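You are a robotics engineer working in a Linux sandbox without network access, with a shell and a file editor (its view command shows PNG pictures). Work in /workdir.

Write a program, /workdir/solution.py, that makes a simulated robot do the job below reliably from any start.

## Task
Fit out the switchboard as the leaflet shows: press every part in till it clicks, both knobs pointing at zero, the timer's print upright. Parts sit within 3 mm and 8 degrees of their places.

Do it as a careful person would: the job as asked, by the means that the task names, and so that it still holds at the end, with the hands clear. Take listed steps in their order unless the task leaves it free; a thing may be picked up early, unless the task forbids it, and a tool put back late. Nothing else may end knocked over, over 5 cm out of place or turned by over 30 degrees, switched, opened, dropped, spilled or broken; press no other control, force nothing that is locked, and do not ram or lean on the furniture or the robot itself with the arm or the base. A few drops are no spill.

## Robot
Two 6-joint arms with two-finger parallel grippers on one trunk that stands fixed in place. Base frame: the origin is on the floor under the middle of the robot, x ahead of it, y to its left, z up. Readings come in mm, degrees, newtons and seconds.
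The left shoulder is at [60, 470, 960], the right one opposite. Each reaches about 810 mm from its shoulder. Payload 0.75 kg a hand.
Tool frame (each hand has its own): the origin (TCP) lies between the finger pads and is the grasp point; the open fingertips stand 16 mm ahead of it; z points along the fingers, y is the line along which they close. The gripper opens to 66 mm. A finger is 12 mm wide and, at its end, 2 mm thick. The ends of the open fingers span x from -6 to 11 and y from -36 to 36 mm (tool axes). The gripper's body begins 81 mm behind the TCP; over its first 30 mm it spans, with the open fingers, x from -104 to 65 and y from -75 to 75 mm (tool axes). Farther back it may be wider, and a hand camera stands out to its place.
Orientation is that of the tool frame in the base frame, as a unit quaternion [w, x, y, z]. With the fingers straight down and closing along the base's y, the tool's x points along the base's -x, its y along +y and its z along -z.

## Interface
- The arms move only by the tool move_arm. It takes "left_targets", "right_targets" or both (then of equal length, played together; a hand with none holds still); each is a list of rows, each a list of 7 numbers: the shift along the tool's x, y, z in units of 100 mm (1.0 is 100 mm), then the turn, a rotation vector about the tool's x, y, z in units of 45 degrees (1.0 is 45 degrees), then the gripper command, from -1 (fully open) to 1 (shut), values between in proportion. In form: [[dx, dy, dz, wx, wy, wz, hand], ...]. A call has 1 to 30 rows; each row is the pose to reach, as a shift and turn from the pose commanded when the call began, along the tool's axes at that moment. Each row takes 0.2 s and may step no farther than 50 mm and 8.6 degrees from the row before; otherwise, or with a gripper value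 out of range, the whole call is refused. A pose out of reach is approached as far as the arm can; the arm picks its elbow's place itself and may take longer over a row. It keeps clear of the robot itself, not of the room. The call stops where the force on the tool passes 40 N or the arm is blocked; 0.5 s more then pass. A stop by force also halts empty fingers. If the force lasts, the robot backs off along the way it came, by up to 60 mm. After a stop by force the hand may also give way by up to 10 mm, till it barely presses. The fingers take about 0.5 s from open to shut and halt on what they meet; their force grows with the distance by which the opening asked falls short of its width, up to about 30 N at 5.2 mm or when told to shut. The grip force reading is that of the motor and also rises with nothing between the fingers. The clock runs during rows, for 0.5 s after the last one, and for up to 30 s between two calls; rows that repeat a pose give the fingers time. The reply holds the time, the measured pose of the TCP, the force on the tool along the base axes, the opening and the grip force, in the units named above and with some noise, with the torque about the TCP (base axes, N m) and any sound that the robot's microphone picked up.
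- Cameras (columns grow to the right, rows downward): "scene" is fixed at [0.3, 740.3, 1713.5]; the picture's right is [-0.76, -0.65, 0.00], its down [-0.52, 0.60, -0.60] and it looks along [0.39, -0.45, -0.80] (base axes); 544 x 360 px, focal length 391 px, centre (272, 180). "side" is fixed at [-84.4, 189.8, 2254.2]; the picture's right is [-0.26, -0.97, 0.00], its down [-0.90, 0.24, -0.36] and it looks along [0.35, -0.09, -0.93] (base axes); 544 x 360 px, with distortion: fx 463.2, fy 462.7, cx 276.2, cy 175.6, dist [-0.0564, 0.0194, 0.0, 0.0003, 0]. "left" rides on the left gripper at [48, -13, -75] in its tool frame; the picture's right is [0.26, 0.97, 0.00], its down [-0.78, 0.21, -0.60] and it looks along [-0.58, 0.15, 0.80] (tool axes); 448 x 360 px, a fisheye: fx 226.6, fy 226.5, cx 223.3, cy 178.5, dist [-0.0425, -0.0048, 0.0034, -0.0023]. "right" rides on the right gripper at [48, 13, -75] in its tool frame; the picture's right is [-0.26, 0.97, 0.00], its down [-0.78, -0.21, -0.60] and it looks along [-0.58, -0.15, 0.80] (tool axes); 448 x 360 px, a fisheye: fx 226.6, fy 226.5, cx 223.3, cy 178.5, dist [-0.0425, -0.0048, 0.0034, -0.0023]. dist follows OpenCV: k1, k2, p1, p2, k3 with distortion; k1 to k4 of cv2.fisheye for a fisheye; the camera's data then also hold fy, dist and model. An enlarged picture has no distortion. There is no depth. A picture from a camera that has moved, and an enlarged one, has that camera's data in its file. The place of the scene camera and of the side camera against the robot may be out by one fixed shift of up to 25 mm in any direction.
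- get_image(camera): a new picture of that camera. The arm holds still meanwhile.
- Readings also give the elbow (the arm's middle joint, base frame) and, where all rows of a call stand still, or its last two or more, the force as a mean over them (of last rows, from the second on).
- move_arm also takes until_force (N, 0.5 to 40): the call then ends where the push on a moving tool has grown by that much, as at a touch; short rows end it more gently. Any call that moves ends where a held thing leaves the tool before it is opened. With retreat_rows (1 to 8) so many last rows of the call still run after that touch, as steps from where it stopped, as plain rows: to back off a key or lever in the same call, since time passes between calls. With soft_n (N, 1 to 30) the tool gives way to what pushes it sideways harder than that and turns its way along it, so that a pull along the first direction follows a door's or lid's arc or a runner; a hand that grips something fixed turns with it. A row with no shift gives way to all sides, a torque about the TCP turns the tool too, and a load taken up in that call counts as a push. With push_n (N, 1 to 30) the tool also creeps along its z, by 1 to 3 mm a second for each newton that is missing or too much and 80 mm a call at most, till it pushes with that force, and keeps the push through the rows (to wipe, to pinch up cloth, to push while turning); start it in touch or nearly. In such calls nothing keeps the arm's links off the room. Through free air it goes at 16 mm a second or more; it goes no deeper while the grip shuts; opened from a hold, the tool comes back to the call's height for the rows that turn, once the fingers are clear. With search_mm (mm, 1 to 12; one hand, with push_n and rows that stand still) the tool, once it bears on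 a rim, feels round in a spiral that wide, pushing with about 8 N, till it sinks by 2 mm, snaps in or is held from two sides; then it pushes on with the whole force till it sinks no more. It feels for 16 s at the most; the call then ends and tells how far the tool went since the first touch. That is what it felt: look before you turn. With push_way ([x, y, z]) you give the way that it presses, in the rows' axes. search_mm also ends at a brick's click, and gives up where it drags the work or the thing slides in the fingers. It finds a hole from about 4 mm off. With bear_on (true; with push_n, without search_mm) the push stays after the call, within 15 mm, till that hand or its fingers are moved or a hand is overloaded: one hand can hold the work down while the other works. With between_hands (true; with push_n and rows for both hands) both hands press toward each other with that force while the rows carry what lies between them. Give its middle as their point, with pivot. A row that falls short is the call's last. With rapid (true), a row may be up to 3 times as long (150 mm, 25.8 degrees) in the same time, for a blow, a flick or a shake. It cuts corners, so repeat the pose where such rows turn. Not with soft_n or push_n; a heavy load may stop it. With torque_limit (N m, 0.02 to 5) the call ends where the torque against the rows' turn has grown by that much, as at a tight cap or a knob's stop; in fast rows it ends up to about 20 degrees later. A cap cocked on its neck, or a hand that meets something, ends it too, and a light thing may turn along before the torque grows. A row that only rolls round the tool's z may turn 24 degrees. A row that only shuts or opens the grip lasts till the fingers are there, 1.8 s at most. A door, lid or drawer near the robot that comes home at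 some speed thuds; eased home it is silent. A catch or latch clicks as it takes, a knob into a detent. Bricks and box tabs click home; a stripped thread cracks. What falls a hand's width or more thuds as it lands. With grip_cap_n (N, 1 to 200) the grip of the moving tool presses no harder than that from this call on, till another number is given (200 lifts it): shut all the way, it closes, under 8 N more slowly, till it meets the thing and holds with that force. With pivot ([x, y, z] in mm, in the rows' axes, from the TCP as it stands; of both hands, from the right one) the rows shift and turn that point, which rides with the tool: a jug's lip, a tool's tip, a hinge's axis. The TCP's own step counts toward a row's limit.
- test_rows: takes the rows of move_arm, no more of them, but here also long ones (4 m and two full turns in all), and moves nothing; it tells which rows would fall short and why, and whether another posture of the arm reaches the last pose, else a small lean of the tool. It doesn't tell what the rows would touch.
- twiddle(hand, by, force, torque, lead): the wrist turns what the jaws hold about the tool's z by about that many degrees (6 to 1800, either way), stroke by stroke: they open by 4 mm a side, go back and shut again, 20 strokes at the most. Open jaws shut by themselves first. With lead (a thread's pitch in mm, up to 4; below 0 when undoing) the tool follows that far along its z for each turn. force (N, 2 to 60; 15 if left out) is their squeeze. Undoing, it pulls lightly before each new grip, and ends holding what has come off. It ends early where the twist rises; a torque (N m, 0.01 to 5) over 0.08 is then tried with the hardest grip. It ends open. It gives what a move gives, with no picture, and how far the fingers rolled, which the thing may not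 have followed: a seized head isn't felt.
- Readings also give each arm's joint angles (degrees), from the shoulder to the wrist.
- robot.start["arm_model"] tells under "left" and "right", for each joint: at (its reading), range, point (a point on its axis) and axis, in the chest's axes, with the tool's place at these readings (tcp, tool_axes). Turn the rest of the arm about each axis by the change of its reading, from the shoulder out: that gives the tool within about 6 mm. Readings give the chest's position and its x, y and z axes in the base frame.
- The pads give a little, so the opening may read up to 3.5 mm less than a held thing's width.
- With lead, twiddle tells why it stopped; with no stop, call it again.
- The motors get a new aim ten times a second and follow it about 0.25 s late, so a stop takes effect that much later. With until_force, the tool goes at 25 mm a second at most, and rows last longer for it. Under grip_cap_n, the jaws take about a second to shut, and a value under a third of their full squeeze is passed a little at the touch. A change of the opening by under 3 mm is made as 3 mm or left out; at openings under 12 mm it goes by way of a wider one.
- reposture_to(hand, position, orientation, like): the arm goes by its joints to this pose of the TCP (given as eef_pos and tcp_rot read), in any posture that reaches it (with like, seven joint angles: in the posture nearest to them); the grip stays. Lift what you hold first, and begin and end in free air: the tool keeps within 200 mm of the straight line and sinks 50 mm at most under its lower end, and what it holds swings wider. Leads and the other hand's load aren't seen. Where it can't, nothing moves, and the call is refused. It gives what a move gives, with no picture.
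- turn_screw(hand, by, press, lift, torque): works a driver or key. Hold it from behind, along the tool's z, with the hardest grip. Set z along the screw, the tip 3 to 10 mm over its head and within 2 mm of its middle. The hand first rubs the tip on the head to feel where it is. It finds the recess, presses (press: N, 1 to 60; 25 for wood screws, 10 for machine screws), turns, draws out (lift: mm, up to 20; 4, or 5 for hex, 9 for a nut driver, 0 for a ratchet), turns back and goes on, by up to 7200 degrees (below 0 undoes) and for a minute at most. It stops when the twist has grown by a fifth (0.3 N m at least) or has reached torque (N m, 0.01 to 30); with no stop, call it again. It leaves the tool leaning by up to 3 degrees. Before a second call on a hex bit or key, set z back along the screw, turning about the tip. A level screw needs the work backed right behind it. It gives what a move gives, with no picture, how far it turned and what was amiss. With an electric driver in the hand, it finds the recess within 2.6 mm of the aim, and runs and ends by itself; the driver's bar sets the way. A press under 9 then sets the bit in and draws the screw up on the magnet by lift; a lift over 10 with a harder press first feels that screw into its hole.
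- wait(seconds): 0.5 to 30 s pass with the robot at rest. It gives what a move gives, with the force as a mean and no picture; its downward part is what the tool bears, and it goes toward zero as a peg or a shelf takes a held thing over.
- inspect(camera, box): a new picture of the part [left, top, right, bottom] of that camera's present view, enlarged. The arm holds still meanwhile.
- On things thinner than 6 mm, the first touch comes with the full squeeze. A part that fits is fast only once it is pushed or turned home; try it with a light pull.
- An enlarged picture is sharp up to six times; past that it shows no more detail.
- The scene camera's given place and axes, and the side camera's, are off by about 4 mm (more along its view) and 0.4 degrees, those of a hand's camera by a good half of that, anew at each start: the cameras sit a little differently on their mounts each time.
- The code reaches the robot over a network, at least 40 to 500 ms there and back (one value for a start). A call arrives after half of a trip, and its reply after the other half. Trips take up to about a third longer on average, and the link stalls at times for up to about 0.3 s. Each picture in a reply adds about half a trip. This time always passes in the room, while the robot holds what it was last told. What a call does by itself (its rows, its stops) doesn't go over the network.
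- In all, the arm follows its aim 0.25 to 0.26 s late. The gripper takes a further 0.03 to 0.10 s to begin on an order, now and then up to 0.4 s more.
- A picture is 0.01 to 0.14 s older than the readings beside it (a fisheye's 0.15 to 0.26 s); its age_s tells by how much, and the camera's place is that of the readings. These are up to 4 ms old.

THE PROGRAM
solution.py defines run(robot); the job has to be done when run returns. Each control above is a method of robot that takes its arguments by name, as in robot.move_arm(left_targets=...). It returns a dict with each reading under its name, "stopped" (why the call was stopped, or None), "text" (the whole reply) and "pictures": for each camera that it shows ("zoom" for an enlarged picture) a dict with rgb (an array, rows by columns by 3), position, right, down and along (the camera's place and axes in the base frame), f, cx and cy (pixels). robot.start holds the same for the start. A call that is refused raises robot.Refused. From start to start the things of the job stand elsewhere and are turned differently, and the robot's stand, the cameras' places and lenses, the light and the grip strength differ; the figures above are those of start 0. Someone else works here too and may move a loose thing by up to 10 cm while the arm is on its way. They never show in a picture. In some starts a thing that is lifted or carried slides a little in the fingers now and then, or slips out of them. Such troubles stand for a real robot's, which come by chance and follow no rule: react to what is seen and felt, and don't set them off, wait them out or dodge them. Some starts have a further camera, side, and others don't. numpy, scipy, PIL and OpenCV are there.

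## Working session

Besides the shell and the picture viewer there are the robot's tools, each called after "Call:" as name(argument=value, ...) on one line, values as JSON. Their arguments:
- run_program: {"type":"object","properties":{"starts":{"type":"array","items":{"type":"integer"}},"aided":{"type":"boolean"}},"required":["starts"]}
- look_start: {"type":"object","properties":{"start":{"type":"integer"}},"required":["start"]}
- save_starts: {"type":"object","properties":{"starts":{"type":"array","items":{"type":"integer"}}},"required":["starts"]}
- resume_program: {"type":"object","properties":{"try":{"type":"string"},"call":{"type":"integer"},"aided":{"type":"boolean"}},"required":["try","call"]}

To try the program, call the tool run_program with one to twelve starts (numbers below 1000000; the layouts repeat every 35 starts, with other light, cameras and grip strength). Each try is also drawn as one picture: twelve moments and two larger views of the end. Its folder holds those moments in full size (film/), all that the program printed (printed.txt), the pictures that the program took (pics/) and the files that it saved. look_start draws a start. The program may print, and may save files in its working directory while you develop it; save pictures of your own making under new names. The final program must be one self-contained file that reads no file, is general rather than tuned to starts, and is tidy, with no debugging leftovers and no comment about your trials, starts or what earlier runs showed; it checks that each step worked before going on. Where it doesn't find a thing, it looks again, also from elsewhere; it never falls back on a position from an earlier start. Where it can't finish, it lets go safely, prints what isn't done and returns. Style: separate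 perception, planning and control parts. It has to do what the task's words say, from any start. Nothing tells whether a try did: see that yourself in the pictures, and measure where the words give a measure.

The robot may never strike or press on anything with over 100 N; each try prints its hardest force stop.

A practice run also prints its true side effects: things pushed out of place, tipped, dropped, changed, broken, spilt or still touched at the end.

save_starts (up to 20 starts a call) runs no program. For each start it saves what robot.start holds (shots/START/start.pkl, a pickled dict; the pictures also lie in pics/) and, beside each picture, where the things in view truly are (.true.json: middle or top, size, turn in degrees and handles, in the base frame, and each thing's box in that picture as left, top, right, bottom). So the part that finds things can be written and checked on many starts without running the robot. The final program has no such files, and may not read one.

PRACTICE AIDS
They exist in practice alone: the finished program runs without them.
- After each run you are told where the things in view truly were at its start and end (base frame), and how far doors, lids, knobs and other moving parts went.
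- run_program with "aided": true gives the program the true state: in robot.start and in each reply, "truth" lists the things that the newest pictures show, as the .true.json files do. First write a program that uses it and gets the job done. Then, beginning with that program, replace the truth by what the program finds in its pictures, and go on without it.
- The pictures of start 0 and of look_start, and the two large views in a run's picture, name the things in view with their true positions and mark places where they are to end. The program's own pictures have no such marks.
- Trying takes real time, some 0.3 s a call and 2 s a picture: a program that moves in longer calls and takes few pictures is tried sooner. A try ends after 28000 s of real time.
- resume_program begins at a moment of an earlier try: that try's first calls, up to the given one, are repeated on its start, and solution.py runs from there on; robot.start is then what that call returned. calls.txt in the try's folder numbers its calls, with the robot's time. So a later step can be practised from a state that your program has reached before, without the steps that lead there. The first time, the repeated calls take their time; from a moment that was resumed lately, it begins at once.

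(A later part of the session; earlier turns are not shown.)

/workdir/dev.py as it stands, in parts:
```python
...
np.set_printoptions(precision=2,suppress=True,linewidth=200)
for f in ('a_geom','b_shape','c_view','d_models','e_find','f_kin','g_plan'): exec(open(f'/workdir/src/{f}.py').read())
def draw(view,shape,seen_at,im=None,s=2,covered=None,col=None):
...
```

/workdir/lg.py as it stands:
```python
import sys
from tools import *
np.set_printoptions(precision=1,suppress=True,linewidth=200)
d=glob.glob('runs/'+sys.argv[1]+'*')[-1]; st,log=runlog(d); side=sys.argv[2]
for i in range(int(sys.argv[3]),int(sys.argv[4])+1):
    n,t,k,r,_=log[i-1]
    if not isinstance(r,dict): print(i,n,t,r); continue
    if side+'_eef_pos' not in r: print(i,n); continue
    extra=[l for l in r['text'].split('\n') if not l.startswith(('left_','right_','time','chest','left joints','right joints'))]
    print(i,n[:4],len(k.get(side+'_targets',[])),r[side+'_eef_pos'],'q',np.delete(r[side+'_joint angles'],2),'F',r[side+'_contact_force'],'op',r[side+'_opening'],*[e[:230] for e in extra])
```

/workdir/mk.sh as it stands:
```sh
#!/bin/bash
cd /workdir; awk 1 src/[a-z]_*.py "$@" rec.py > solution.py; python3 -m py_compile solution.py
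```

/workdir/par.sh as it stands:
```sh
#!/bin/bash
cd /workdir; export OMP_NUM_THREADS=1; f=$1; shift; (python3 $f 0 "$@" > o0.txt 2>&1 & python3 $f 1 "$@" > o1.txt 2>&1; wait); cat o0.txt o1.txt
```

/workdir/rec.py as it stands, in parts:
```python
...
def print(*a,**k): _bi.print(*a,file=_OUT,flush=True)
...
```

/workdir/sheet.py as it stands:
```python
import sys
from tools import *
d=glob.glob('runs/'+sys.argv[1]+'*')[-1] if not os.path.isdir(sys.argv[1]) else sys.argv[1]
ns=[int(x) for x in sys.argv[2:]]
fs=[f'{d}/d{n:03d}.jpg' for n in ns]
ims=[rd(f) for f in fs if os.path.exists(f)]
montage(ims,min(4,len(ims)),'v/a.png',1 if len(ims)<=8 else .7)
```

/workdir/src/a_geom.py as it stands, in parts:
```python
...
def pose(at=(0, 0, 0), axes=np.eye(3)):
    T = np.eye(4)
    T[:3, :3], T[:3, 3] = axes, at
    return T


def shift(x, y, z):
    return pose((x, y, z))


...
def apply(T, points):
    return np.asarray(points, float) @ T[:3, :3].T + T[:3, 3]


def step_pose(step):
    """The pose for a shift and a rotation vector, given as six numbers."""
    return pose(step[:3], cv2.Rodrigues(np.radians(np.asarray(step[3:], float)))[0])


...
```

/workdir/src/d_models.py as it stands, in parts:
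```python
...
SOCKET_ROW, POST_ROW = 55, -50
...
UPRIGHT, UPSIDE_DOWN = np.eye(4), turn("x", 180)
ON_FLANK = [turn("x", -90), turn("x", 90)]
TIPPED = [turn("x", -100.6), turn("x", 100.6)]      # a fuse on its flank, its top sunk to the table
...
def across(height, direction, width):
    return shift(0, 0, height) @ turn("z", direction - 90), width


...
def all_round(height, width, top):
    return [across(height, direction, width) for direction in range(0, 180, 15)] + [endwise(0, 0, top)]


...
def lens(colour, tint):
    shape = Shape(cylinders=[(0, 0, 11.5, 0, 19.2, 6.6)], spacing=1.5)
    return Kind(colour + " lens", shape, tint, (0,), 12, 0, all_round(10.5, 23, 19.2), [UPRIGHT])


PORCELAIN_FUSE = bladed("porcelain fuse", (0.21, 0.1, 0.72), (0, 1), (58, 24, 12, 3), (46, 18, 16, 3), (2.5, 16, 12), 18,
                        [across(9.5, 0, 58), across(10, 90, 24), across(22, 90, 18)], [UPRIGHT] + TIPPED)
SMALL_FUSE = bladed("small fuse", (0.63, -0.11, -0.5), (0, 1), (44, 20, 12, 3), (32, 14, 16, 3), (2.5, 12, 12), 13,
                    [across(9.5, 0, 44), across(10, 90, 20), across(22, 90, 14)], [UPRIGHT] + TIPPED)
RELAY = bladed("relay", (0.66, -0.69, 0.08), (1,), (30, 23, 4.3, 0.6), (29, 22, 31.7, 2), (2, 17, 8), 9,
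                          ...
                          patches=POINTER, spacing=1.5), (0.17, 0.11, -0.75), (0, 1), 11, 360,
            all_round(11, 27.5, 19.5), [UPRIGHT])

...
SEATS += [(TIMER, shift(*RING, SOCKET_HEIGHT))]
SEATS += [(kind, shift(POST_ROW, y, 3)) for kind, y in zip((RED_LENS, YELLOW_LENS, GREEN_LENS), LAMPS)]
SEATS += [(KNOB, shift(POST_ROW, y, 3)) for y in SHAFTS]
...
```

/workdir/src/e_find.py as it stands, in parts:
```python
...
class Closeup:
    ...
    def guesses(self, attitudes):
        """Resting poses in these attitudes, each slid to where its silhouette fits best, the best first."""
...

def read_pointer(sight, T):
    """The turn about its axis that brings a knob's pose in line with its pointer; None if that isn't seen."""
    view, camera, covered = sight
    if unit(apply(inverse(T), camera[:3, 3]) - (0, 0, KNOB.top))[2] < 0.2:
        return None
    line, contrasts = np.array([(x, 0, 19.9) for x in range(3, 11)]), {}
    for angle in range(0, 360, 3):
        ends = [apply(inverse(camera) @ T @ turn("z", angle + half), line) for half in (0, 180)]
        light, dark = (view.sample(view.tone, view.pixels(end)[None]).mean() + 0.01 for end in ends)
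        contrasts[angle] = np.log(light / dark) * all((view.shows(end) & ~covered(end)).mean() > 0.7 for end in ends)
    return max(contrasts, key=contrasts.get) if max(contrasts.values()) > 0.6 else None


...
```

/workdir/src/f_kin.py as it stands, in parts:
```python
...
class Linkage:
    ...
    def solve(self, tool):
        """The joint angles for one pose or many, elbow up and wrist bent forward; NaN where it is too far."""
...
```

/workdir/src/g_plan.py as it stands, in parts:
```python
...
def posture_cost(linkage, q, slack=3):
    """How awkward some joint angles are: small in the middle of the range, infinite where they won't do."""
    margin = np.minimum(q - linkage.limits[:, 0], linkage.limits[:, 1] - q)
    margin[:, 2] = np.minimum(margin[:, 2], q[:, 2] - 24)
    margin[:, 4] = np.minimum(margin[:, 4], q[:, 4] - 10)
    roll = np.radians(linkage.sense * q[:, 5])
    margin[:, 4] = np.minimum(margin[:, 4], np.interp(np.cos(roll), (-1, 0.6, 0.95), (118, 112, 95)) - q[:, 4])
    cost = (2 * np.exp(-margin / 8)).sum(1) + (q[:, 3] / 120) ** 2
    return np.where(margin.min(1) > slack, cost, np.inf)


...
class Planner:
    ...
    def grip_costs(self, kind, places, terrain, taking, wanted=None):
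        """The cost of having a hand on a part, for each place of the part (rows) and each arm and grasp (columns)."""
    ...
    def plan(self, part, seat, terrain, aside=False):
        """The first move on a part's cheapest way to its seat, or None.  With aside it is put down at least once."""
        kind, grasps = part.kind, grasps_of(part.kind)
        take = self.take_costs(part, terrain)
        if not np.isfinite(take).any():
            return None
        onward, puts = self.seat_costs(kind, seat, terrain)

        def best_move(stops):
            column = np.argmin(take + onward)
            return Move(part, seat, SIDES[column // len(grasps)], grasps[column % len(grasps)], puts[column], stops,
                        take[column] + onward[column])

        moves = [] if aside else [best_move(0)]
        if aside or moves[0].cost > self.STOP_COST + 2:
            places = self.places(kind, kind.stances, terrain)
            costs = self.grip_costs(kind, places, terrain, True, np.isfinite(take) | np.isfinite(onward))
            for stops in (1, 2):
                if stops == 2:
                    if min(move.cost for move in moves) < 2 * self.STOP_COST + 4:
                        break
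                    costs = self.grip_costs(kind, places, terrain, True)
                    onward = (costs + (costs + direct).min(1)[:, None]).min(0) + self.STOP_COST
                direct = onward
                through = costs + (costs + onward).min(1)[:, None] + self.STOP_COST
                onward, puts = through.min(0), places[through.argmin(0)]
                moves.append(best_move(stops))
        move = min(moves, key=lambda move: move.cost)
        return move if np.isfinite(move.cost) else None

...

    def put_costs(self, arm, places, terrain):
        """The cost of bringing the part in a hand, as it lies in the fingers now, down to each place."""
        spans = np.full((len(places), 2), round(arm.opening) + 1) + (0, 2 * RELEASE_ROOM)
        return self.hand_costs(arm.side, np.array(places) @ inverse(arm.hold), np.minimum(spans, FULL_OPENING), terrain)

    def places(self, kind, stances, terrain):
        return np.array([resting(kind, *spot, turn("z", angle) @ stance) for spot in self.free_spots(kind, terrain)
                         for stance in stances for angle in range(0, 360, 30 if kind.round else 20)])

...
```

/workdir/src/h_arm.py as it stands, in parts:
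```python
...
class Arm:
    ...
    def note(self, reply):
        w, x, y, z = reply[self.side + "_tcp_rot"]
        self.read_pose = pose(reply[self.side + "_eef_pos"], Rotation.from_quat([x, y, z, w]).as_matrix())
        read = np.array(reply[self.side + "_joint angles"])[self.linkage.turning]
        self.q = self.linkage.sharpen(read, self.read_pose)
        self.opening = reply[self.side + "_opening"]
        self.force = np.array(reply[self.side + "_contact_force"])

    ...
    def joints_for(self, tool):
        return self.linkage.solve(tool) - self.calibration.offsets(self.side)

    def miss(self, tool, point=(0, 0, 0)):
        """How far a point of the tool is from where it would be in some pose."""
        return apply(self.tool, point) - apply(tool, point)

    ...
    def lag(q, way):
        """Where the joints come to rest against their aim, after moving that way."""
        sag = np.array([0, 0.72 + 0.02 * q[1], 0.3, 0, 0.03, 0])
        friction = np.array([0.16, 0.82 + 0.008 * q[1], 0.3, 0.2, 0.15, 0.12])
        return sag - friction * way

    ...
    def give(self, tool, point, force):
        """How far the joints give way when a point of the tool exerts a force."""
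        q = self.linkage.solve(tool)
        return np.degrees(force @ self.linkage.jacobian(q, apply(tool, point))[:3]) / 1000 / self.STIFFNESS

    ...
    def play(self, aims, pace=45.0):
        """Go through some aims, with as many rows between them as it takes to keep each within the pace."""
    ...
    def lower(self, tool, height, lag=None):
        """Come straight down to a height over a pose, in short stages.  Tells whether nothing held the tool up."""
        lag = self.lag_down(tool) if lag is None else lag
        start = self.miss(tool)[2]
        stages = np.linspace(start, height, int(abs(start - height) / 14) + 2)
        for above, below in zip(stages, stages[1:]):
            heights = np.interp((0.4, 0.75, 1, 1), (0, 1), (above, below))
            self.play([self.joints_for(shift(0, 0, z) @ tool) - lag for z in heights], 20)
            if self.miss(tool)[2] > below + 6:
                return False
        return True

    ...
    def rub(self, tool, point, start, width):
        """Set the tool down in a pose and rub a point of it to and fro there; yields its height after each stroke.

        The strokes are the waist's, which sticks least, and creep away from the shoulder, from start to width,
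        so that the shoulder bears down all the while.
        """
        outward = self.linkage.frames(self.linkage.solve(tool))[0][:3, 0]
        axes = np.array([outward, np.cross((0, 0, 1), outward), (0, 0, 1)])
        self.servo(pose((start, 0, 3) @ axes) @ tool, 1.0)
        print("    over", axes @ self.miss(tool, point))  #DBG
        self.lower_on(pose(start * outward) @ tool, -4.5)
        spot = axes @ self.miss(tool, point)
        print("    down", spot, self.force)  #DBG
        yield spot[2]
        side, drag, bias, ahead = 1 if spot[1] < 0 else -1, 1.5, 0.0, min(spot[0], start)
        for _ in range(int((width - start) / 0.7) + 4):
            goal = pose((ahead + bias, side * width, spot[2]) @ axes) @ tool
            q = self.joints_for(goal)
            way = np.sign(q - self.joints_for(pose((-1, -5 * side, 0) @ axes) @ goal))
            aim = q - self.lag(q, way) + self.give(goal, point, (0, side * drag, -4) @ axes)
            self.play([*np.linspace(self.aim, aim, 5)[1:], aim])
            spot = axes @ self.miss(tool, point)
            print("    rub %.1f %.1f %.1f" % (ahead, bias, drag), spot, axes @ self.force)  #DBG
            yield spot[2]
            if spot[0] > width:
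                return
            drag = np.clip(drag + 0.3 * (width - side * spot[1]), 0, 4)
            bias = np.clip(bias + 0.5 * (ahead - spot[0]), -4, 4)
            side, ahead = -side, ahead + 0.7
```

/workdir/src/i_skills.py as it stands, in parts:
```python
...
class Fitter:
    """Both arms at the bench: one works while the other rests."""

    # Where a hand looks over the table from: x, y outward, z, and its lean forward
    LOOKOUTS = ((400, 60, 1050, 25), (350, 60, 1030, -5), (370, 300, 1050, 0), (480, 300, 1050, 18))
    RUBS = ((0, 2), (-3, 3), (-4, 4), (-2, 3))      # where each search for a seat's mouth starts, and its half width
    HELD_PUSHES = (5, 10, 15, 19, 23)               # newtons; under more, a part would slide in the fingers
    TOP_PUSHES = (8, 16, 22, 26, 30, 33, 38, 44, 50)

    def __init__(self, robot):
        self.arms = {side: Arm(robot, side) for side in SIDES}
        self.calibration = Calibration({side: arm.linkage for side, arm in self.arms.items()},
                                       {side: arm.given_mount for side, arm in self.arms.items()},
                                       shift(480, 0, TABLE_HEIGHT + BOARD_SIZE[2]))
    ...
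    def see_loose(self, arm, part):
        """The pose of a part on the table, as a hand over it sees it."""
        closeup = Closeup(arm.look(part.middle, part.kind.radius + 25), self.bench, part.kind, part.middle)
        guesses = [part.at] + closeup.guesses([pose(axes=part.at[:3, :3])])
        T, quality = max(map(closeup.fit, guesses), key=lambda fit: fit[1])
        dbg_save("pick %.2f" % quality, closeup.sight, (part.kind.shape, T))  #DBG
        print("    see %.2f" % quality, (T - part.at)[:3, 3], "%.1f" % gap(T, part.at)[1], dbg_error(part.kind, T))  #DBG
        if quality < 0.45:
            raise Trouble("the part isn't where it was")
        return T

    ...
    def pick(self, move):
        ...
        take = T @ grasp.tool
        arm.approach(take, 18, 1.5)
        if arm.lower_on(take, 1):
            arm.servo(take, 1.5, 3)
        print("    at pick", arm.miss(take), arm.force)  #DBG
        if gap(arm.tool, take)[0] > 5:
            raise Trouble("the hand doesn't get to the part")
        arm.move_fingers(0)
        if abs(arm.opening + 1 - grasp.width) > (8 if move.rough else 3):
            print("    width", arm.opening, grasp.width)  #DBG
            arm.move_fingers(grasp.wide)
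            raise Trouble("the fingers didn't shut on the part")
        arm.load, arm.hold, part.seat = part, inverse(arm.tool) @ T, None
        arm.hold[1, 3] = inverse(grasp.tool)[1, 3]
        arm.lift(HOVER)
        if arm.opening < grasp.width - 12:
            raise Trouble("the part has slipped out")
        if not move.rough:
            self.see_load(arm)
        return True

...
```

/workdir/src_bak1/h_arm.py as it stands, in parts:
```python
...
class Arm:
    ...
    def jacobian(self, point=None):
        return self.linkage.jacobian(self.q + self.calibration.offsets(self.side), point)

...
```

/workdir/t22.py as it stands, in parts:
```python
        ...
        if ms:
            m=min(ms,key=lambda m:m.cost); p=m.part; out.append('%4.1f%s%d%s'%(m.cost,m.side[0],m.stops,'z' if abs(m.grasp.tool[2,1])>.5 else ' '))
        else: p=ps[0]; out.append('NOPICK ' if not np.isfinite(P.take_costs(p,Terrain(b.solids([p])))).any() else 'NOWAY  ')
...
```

```bash
cd /workdir; python3 lg.py 022_start14 right 568 575 | cut -c1-330;  python3 lg.py 022_start14 right 680 686 | cut -c1-400; python3 lg.py 022_start14 left 339 342 | cut -c1-300;  python3 sheet.py 022_start14 39 41 43 45
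```

```text
568 move 5 [614.8, -158.1, 831.7] q [14.3 61.  52.9 66.5 64.6 73.3] F [2.9, 6.4, 5.3] op 28.1
569 move 5 [615.1, -156.6, 831.4] q [14.5 61.  52.9 66.6 64.2 73.5] F [-3.5, -10.2, 7.8] op 27.8
570 move 6 [614.4, -157.2, 832.4] q [14.5 60.6 53.2 65.7 64.2 73.9] F [-5.9, -0.3, -2.1] op 28.1 stops so far: 1, the hardest at 40 N stopped in row 6 (right hand): the force on the tool passed its limit at 40 N (the readings are from after the stop); the commanded pose is now the measured one
571 move 5 [611.7, -157.3, 853.5] q [14.6 58.  53.8 64.4 65.5 76.9] F [2.9, 1.3, -5.4] op 28.1 stops so far: 1, the hardest at 40 N
572 repo 0 [611.6, -157.9, 852.9] q [14.6 58.  53.7 64.1 65.5 77.2] F [5.4, 1.8, -1.8] op 28.1 stops so far: 1, the hardest at 40 N
573 move 21 [388.7, -203.8, 812.4] q [ 52.1  31.3 100.1 -33.6  59.7 122. ] F [1.3, 2.1, 2.8] op 27.8 stops so far: 1, the hardest at 40 N
574 move 4 [390.0, -205.6, 804.0] q [ 51.9  32.5 100.2 -34.2  59.  122.6] F [0.1, 0.2, 2.9] op 27.8 stops so far: 1, the hardest at 40 N
575 move 4 [390.3, -205.8, 794.3] q [ 51.8  33.8 100.2 -34.7  57.9 123.4] F [-0.5, 1.0, 2.7] op 27.8 stops so far: 1, the hardest at 40 N
680 move 5 [615.7, -158.4, 835.3] q [  12.6   63.6   55.2   81.5   68.  -118.4] F [-10.1, 5.1, 6.1] op 27.8 stops so far: 1, the hardest at 40 N
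681 move 5 [616.3, -157.4, 834.0] q [  12.7   63.6   55.6   82.2   67.5 -118.2] F [7.8, -5.5, 5.5] op 27.8 stops so far: 1, the hardest at 40 N
682 move 6 [614.9, -158.8, 834.9] q [  12.7   62.8   56.5   81.3   67.1 -118.2] F [-1.2, 2.7, -1.9] op 28.1 stops so far: 2, the hardest at 40 N stopped in row 6 (right hand): the force on the tool passed its limit at 40 N (the readings are from after the stop); the commanded pose is now the measured one
683 move 5 [614.1, -160.1, 835.8] q [  12.7   62.    57.7   81.    66.5 -118.4] F [-2.5, -0.6, -0.5] op 28.1 stops so far: 3, the hardest at 40 N stopped in row 5 (right hand): the force on the tool passed its limit at 40 N (the readings are from after the stop); the commanded pose is now the measured one
684 move 5 [613.2, -160.4, 860.4] q [  12.7   58.8   58.8   79.8   66.9 -115.7] F [12.3, 2.6, -6.6] op 28.1 stops so far: 3, the hardest at 40 N
685 repo 0 [612.6, -160.5, 859.7] q [  12.7   58.8   58.9   79.6   66.9 -115.7] F [-0.2, 0.8, -1.6] op 28.1 stops so far: 3, the hardest at 40 N
686 move 20 [419.1, -510.2, 811.5] q [ -2.   25.8 106.2  -9.   62.1 -28.1] F [1.6, -0.7, 3.8] op 28.1 stops so far: 3, the hardest at 40 N
339 inspect
340 move 4 [657.7, 168.9, 820.1] q [ 19.2  56.3  54.7  40.5  42.4 118.5] F [2.0, -0.9, 2.9] op 60.7
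341 move 4 [657.3, 169.5, 810.1] q [ 19.2  57.1  55.5  41.7  40.9 117.1] F [3.3, -0.8, 3.3] op 60.7
342 move 6 [656.4, 167.8, 844.6] q [ 19.4  53.6  55.5  39.4  43.2 119.5] F [9.9, -3.7, -3.9] op 60.7
```

View /workdir/v/a.png

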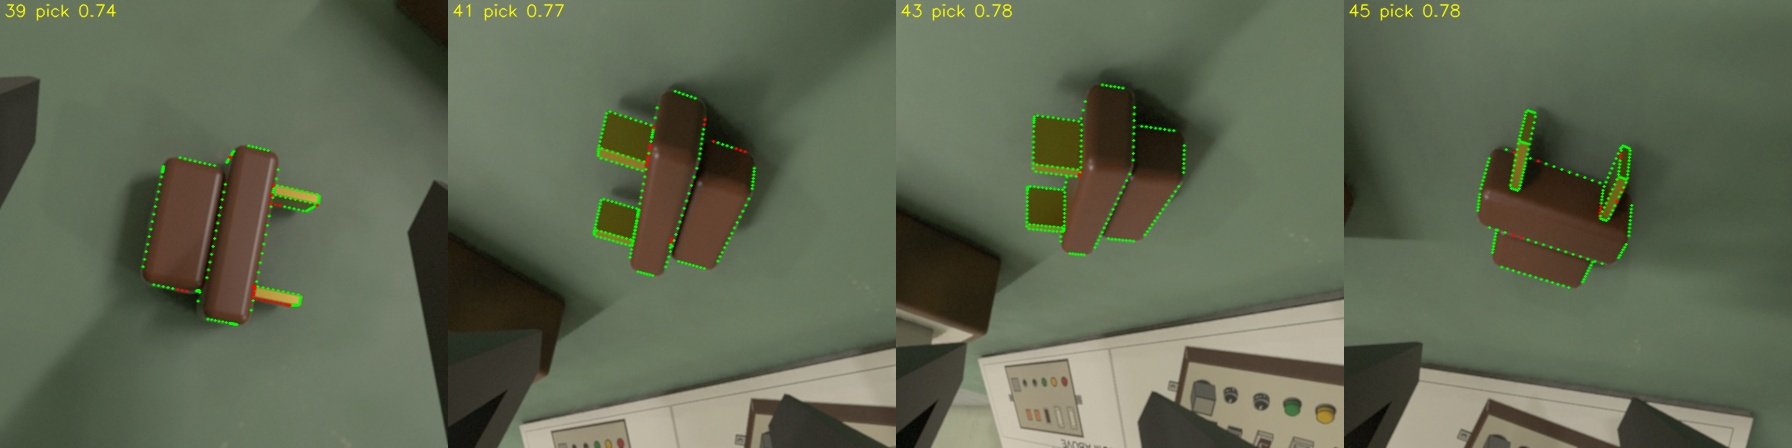

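```bash
cd /workdir; cat > ed.py <<'E'
def sub(f,a,b):
    f=[x for x in __import__('glob').glob('/workdir/src/'+f+'_*.py')][0]
    s=open(f).read(); assert s.count(a)==1,(f,s.count(a),a); open(f,'w').write(s.replace(a,b))
E
python3 - <<'E'
from ed import sub
sub('d','''[across(9.5, 0, 58), across(10, 90, 24), across(22, 90, 18)], [UPRIGHT] + TIPPED)''','''[across(9.5, 0, 58), across(23, 0, 46), across(10, 90, 24), across(22, 90, 18)],
                        [UPRIGHT] + TIPPED + ON_FLANK)''')
sub('d','''[across(9.5, 0, 44), across(10, 90, 20), across(22, 90, 14)], [UPRIGHT] + TIPPED)''','''[across(9.5, 0, 44), across(23, 0, 32), across(10, 90, 20), across(22, 90, 14)],
                    [UPRIGHT] + TIPPED + ON_FLANK)''')
sub('d','(0,), 12, 0, all_round(10.5, 23, 19.2), [UPRIGHT])','(0,), 10, 0, all_round(10.5, 23, 19.2), [UPRIGHT, ON_FLANK[0]])')
sub('d','all_round(11, 27.5, 19.5), [UPRIGHT])','all_round(11, 27.5, 19.5), [UPRIGHT, ON_FLANK[0]])')
sub('d','SEATS += [(kind, shift(POST_ROW, y, 3)) for kind, y in zip','SEATS += [(kind, shift(POST_ROW, y, 5)) for kind, y in zip')
sub('g','''            costs = self.grip_costs(kind, places, terrain, True, np.isfinite(take) | np.isfinite(onward))
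''','''            unsteady = 1.0 * (kind.round or kind is PORCELAIN_FUSE) * (abs(places[:, 2, 2:3]) < 0.05)
            costs = self.grip_costs(kind, places, terrain, True, np.isfinite(take) | np.isfinite(onward)) + unsteady
''')
sub('g','''                    costs = self.grip_costs(kind, places, terrain, True)
                    onward''','''                    costs = self.grip_costs(kind, places, terrain, True) + unsteady
                    onward''')
sub('h','''            if self.miss(tool)[2] > below + 6:
''','''            if self.miss(tool)[2] > below + (5 if self.force[2] > 10 else 11):
''')
s=open('src/h_arm.py').read()
i=s.index("        side, drag, bias, ahead = 1 if")
s=s[:i]+'''        side, drags, bias = 1 if spot[1] < 0 else -1, {1: 1.5, -1: 1.5}, 0.0
        for ahead in np.arange(start, width + 1, 0.65):
            goal = pose((ahead + bias, side * width, spot[2]) @ axes) @ tool
            q = self.joints_for(goal)
            way = np.sign(q - self.joints_for(pose((-1, -5 * side, 0) @ axes) @ goal))
            aim = q - self.lag(q, way) + self.give(goal, point, (0, side * drags[side], -4) @ axes)
            if not np.isfinite(aim).all():
                return
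            self.play([*np.linspace(self.aim, aim, 5)[1:], aim])
            spot = axes @ self.miss(tool, point)
            print("    rub %.1f %.1f %.1f" % (ahead, bias, drags[side]), spot, axes @ self.force)  #DBG
            yield spot[2]
            drags[side] = np.clip(drags[side] + 0.4 * (width - side * spot[1]), 0, 4)
            bias, side = np.clip(bias + 0.4 * (ahead - spot[0]), -4, 4), -side
'''
open('src/h_arm.py','w').write(s)
sub('i','RUBS = ((0, 2), (-3, 3), (-4, 4), (-2, 3))  ','RUBS = ((-1.2, 2), (-3, 3), (-4, 4), (-2, 3))')
sub('i','''        if abs(arm.opening + 1 - grasp.width) > (8 if move.rough else 3):
''','''        if arm.opening < 4 or abs(arm.opening + 1 - grasp.width) > 3 and not move.rough:
''')
sub('i','''        if arm.opening < grasp.width - 12:
''','''        if arm.opening < 4:
''')
sub('i','''        guesses = [part.at] + closeup.guesses([pose(axes=part.at[:3, :3])])
''','''        guesses = [part.at] + closeup.guesses(settled_attitudes(part.kind, part.at))
''')
sub('e','''def read_pointer(''','''def settled_attitudes(kind, T):
    """The attitudes in which a part may have come to rest from a pose that is close to them."""
    attitude, up = pose(axes=T[:3, :3]), T[2, :3]
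    return [attitude @ step_pose(np.r_[0, 0, 0, np.degrees(np.cross(stance[2, :3], up))])
            for stance in kind.stances if stance[2, :3] @ up > 0.96] or [attitude]


def read_pointer(''')
sub('g','''    cost = (2 * np.exp(-margin / 8)).sum(1) + (q[:, 3] / 120) ** 2
''','''    cost = (2 * np.exp(-margin / 8)).sum(1) + (q[:, 3] / 120) ** 2 + 5 * np.exp((24 - q[:, 2]) / 4)
''')
sub('g','''            q = self.linkage''' if 0 else '''    def put_costs(self, arm, places, terrain):''','''    def put_costs(self, arm, places, terrain):''')
sub('h','''        q = self.linkage.solve(tool)
        return np.degrees(force @ self.linkage.jacobian(q, apply(tool, point))[:3]) / 1000 / self.STIFFNESS''','''        J = self.linkage.jacobian(self.linkage.solve(tool), apply(tool, point))
        return np.degrees(force @ J[:3]) / 1000 / self.STIFFNESS''')
E
sed -i "s/'z' if abs(m.grasp.tool\[2,1\])>.5 else ' '/'z' if abs(m.grasp.tool[2,1])>.5 else 'h' if m.grasp.width in (46,32) else ' '/" t22.py; time ./par.sh t22.py
```

```text
{'porcelain fuse': 676, 'small fuse': 664, 'relay': 768, 'timer': 192, 'red lens': 728, 'yellow lens': 728, 'green lens': 728, 'knob': 728}
 0  2.6l0h  6.5l1   6.3l1   5.0r0   8.9r1z  1.9r0   0.3l0   0.5l0   2.5l0   0.4r0   0.4r0  12s
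 2  2.9l0h  9.0l1z 11.0l1z  5.0r1   5.0r1   1.9r0   0.1l0   0.1l0   0.1l0   0.6r0   0.9r0  24s
 4  2.1l0h  5.9l1   7.1l1h  5.0r1   4.9r1   2.1r0   0.1l0   0.4l0   0.1l0   0.6r0   1.3r0  17s
 6  1.8l0h  2.3l0h  3.9l0h  4.8r1   5.1r1   5.0r1   0.1l0  NOPICK   0.5l0   0.2r0   0.2r0  9s
 8  2.7l0h  6.6l1   6.9l1h  5.0r1   6.6r1   2.2r0   0.9l0  NOPICK   0.4l0   0.2r0   0.1r0  14s
10  2.8l0h  8.3l1h 10.8l1z  2.5r0   5.8r1   2.2r0   0.5l0   0.8l0   0.3r0   0.4r0   0.5r0  17s
12  5.5l1   5.9l1   8.0l1   2.5r0   5.3r1   2.7r0   0.1l0   0.8l0   1.1l0   0.2r0   1.6r0  19s
14  9.1l1h 14.7r2  15.4l2z  3.9r0   5.1r1   4.7r1   0.7l0   1.1l0   0.8r0   0.7r0   2.2r0  30s
16  1.8l0h  2.3l0h  6.3l1   4.9r1   7.2r1   2.0r0   0.1l0   0.2l0   2.3l0   0.7r0   3.9r1  15s
18  5.6l1  NOPICK   5.9l0h  2.8r0   2.1r0   2.0r0   0.2l0   0.3l0   0.3l0   0.7r0   5.8r1  6s
20  5.5l1   6.6l1h 10.9l1z  5.9r1  NOPICK   5.9r1   0.2l0   0.2l0   0.7l0   0.3r0   0.3r0  20s
22  1.9l0h 10.9l1z  8.0l1   1.9r0   4.8r1   1.9r0   0.2l0   0.2l0   0.4l0   0.3r0   1.6r0  24s
24  3.4l0h  5.9l1   6.2l1   2.6r0   3.2r0   2.5r0   0.1l0   0.2l0   0.2l0   0.6r0   0.6r0  8s
26  1.7l0h  8.2l1h  6.4l1h  5.0r1  NOPICK   2.0r0   0.1l0   1.5l0   0.2l0   0.6r0   3.0r0  12s
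28  1.9l0h  2.6l0h  6.8l1h  6.0r1   7.1r1   2.9r0   1.5l0   0.1l0   0.3l0   2.7r0   3.9r1  23s
30  2.1l0h  6.4l1   7.1l1h  1.8r0   4.8r1   5.0r1   0.3l0   0.4l0   0.7l0   0.4r0   4.8r1  14s
32  2.2l0h  5.9l1   3.1l0h  2.4r0  NOPICK   5.0r1   0.9l0   0.1l0   0.1l0   1.0r0   0.7r0  7s
34  2.0l0h  9.9l1  11.9l1z  2.4r0   5.0r1   4.9r1   0.1l0   0.2l0   0.4l0   0.5r0   0.7r0  20s
{'porcelain fuse': 676, 'small fuse': 664, 'relay': 768, 'timer': 192, 'red lens': 728, 'yellow lens': 728, 'green lens': 728, 'knob': 728}
 1  5.8l1   9.0l1z  6.5l1   5.1r1   4.9r1   2.6r0   0.1l0   0.1l0  NOPICK   2.7r0  NOPICK  16s
 3  2.1l0h  9.1l1z  6.9l1h  4.8r1   4.9r1   2.2r0   0.3l0   0.2l0   0.5l0   0.2r0   0.2r0  15s
 5  5.6l1   8.8l1z  5.2l0h  4.8r0   6.0r1   1.8r0   0.7l0   1.6l0   0.4l0   0.8r0   0.9r0  14s
 7  2.3l0h  6.9r1   5.7l1   5.0r1   5.5r1   3.3r0   1.1l0  NOPICK   1.6l0   0.1r0   0.1r0  14s
 9  2.5l0h  6.1l1   5.1l0h  5.2r1   5.0r1   4.8r1   1.5l0   0.2l0   0.3l0   0.8r0   3.6r1  16s
11  2.3l0h  2.7l0h  4.0l0h  2.1r0   4.8r1   5.0r1   0.4l0   0.2l0   1.1l0   0.2r0   1.8r0  7s
13  2.1l0h  8.1l1h  5.0r1   4.8r1   5.0r1   4.8r1  NOPICK   0.7l0   1.8l0   0.4r0   1.4r0  17s
15  7.5l1h NOPICK   5.7l1h  4.4r0   7.7r1z  2.6r0   0.8l0   0.3r0   0.8r0   0.3r0   0.8r0  9s
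17  2.1l0h  6.1l1   7.0l1   7.6r1  NOPICK   4.9r1   0.2l0   0.3l0   0.4l0   0.2r0   0.1r0  12s
19  1.8l0h  6.0l1   3.3l0h  2.8r0   5.2r1   2.0r0   0.1l0   0.1l0   0.1l0   0.6r0  NOPICK  10s
21  5.5l1   6.2l1   6.2l1   5.0r1   4.9r1   2.0r0   0.1l0   0.1l0  NOPICK   0.9r0   0.5r0  17s
23  3.3l0h  6.0l1   6.3l1   8.0r1   6.3r1   2.2r0   0.1l0   0.3l0   3.2l0   1.7r0   5.1r1  22s
25  1.7l0h  9.3l1z  6.2l1   2.3r0   8.5r1z  2.1r0   0.3l0   0.2l0   0.9l0   0.6r0   0.7r0  12s
27  2.3l0h  3.7l0h  6.3l0h  2.4r0  NOPICK   2.2r0   0.1l0   0.2l0   0.4l0   0.7r0   0.9r0  2s
29  2.5l0h  6.2l1   5.3l0h  4.9r1   4.8r1   2.1r0   0.2l0   0.8l0   0.4l0   0.2r0   4.7r1  14s
31  1.9l0h  2.9l0h  3.8l0h  4.8r1   5.0r1   2.6r0   0.2l0   0.2l0   0.4l0   2.1r0   4.7r1  7s
33  2.0l0h 11.1l1z  6.3l1   4.9r1   8.8r1z  3.0r0   0.5l0   0.7l0   1.8r0   0.4r0  NOPICK  19s
real	4m56.048s
user	8m23.044s
sys	0m10.785s
```

```bash
cd /workdir && ./mk.sh && wc -l solution.py src/*.py && python -c "import ast;ast.parse(open('solution.py').read())" && ls runs | tail -5
```

```text
  2158 solution.py
    68 src/a_geom.py
   122 src/b_shape.py
   131 src/c_view.py
   202 src/d_models.py
   292 src/e_find.py
   156 src/f_kin.py
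   382 src/g_plan.py
   240 src/h_arm.py
   331 src/i_skills.py
   183 src/j_job.py
  4265 total
020_start45
020_start49
021_start37
022_start14
022_start5
```

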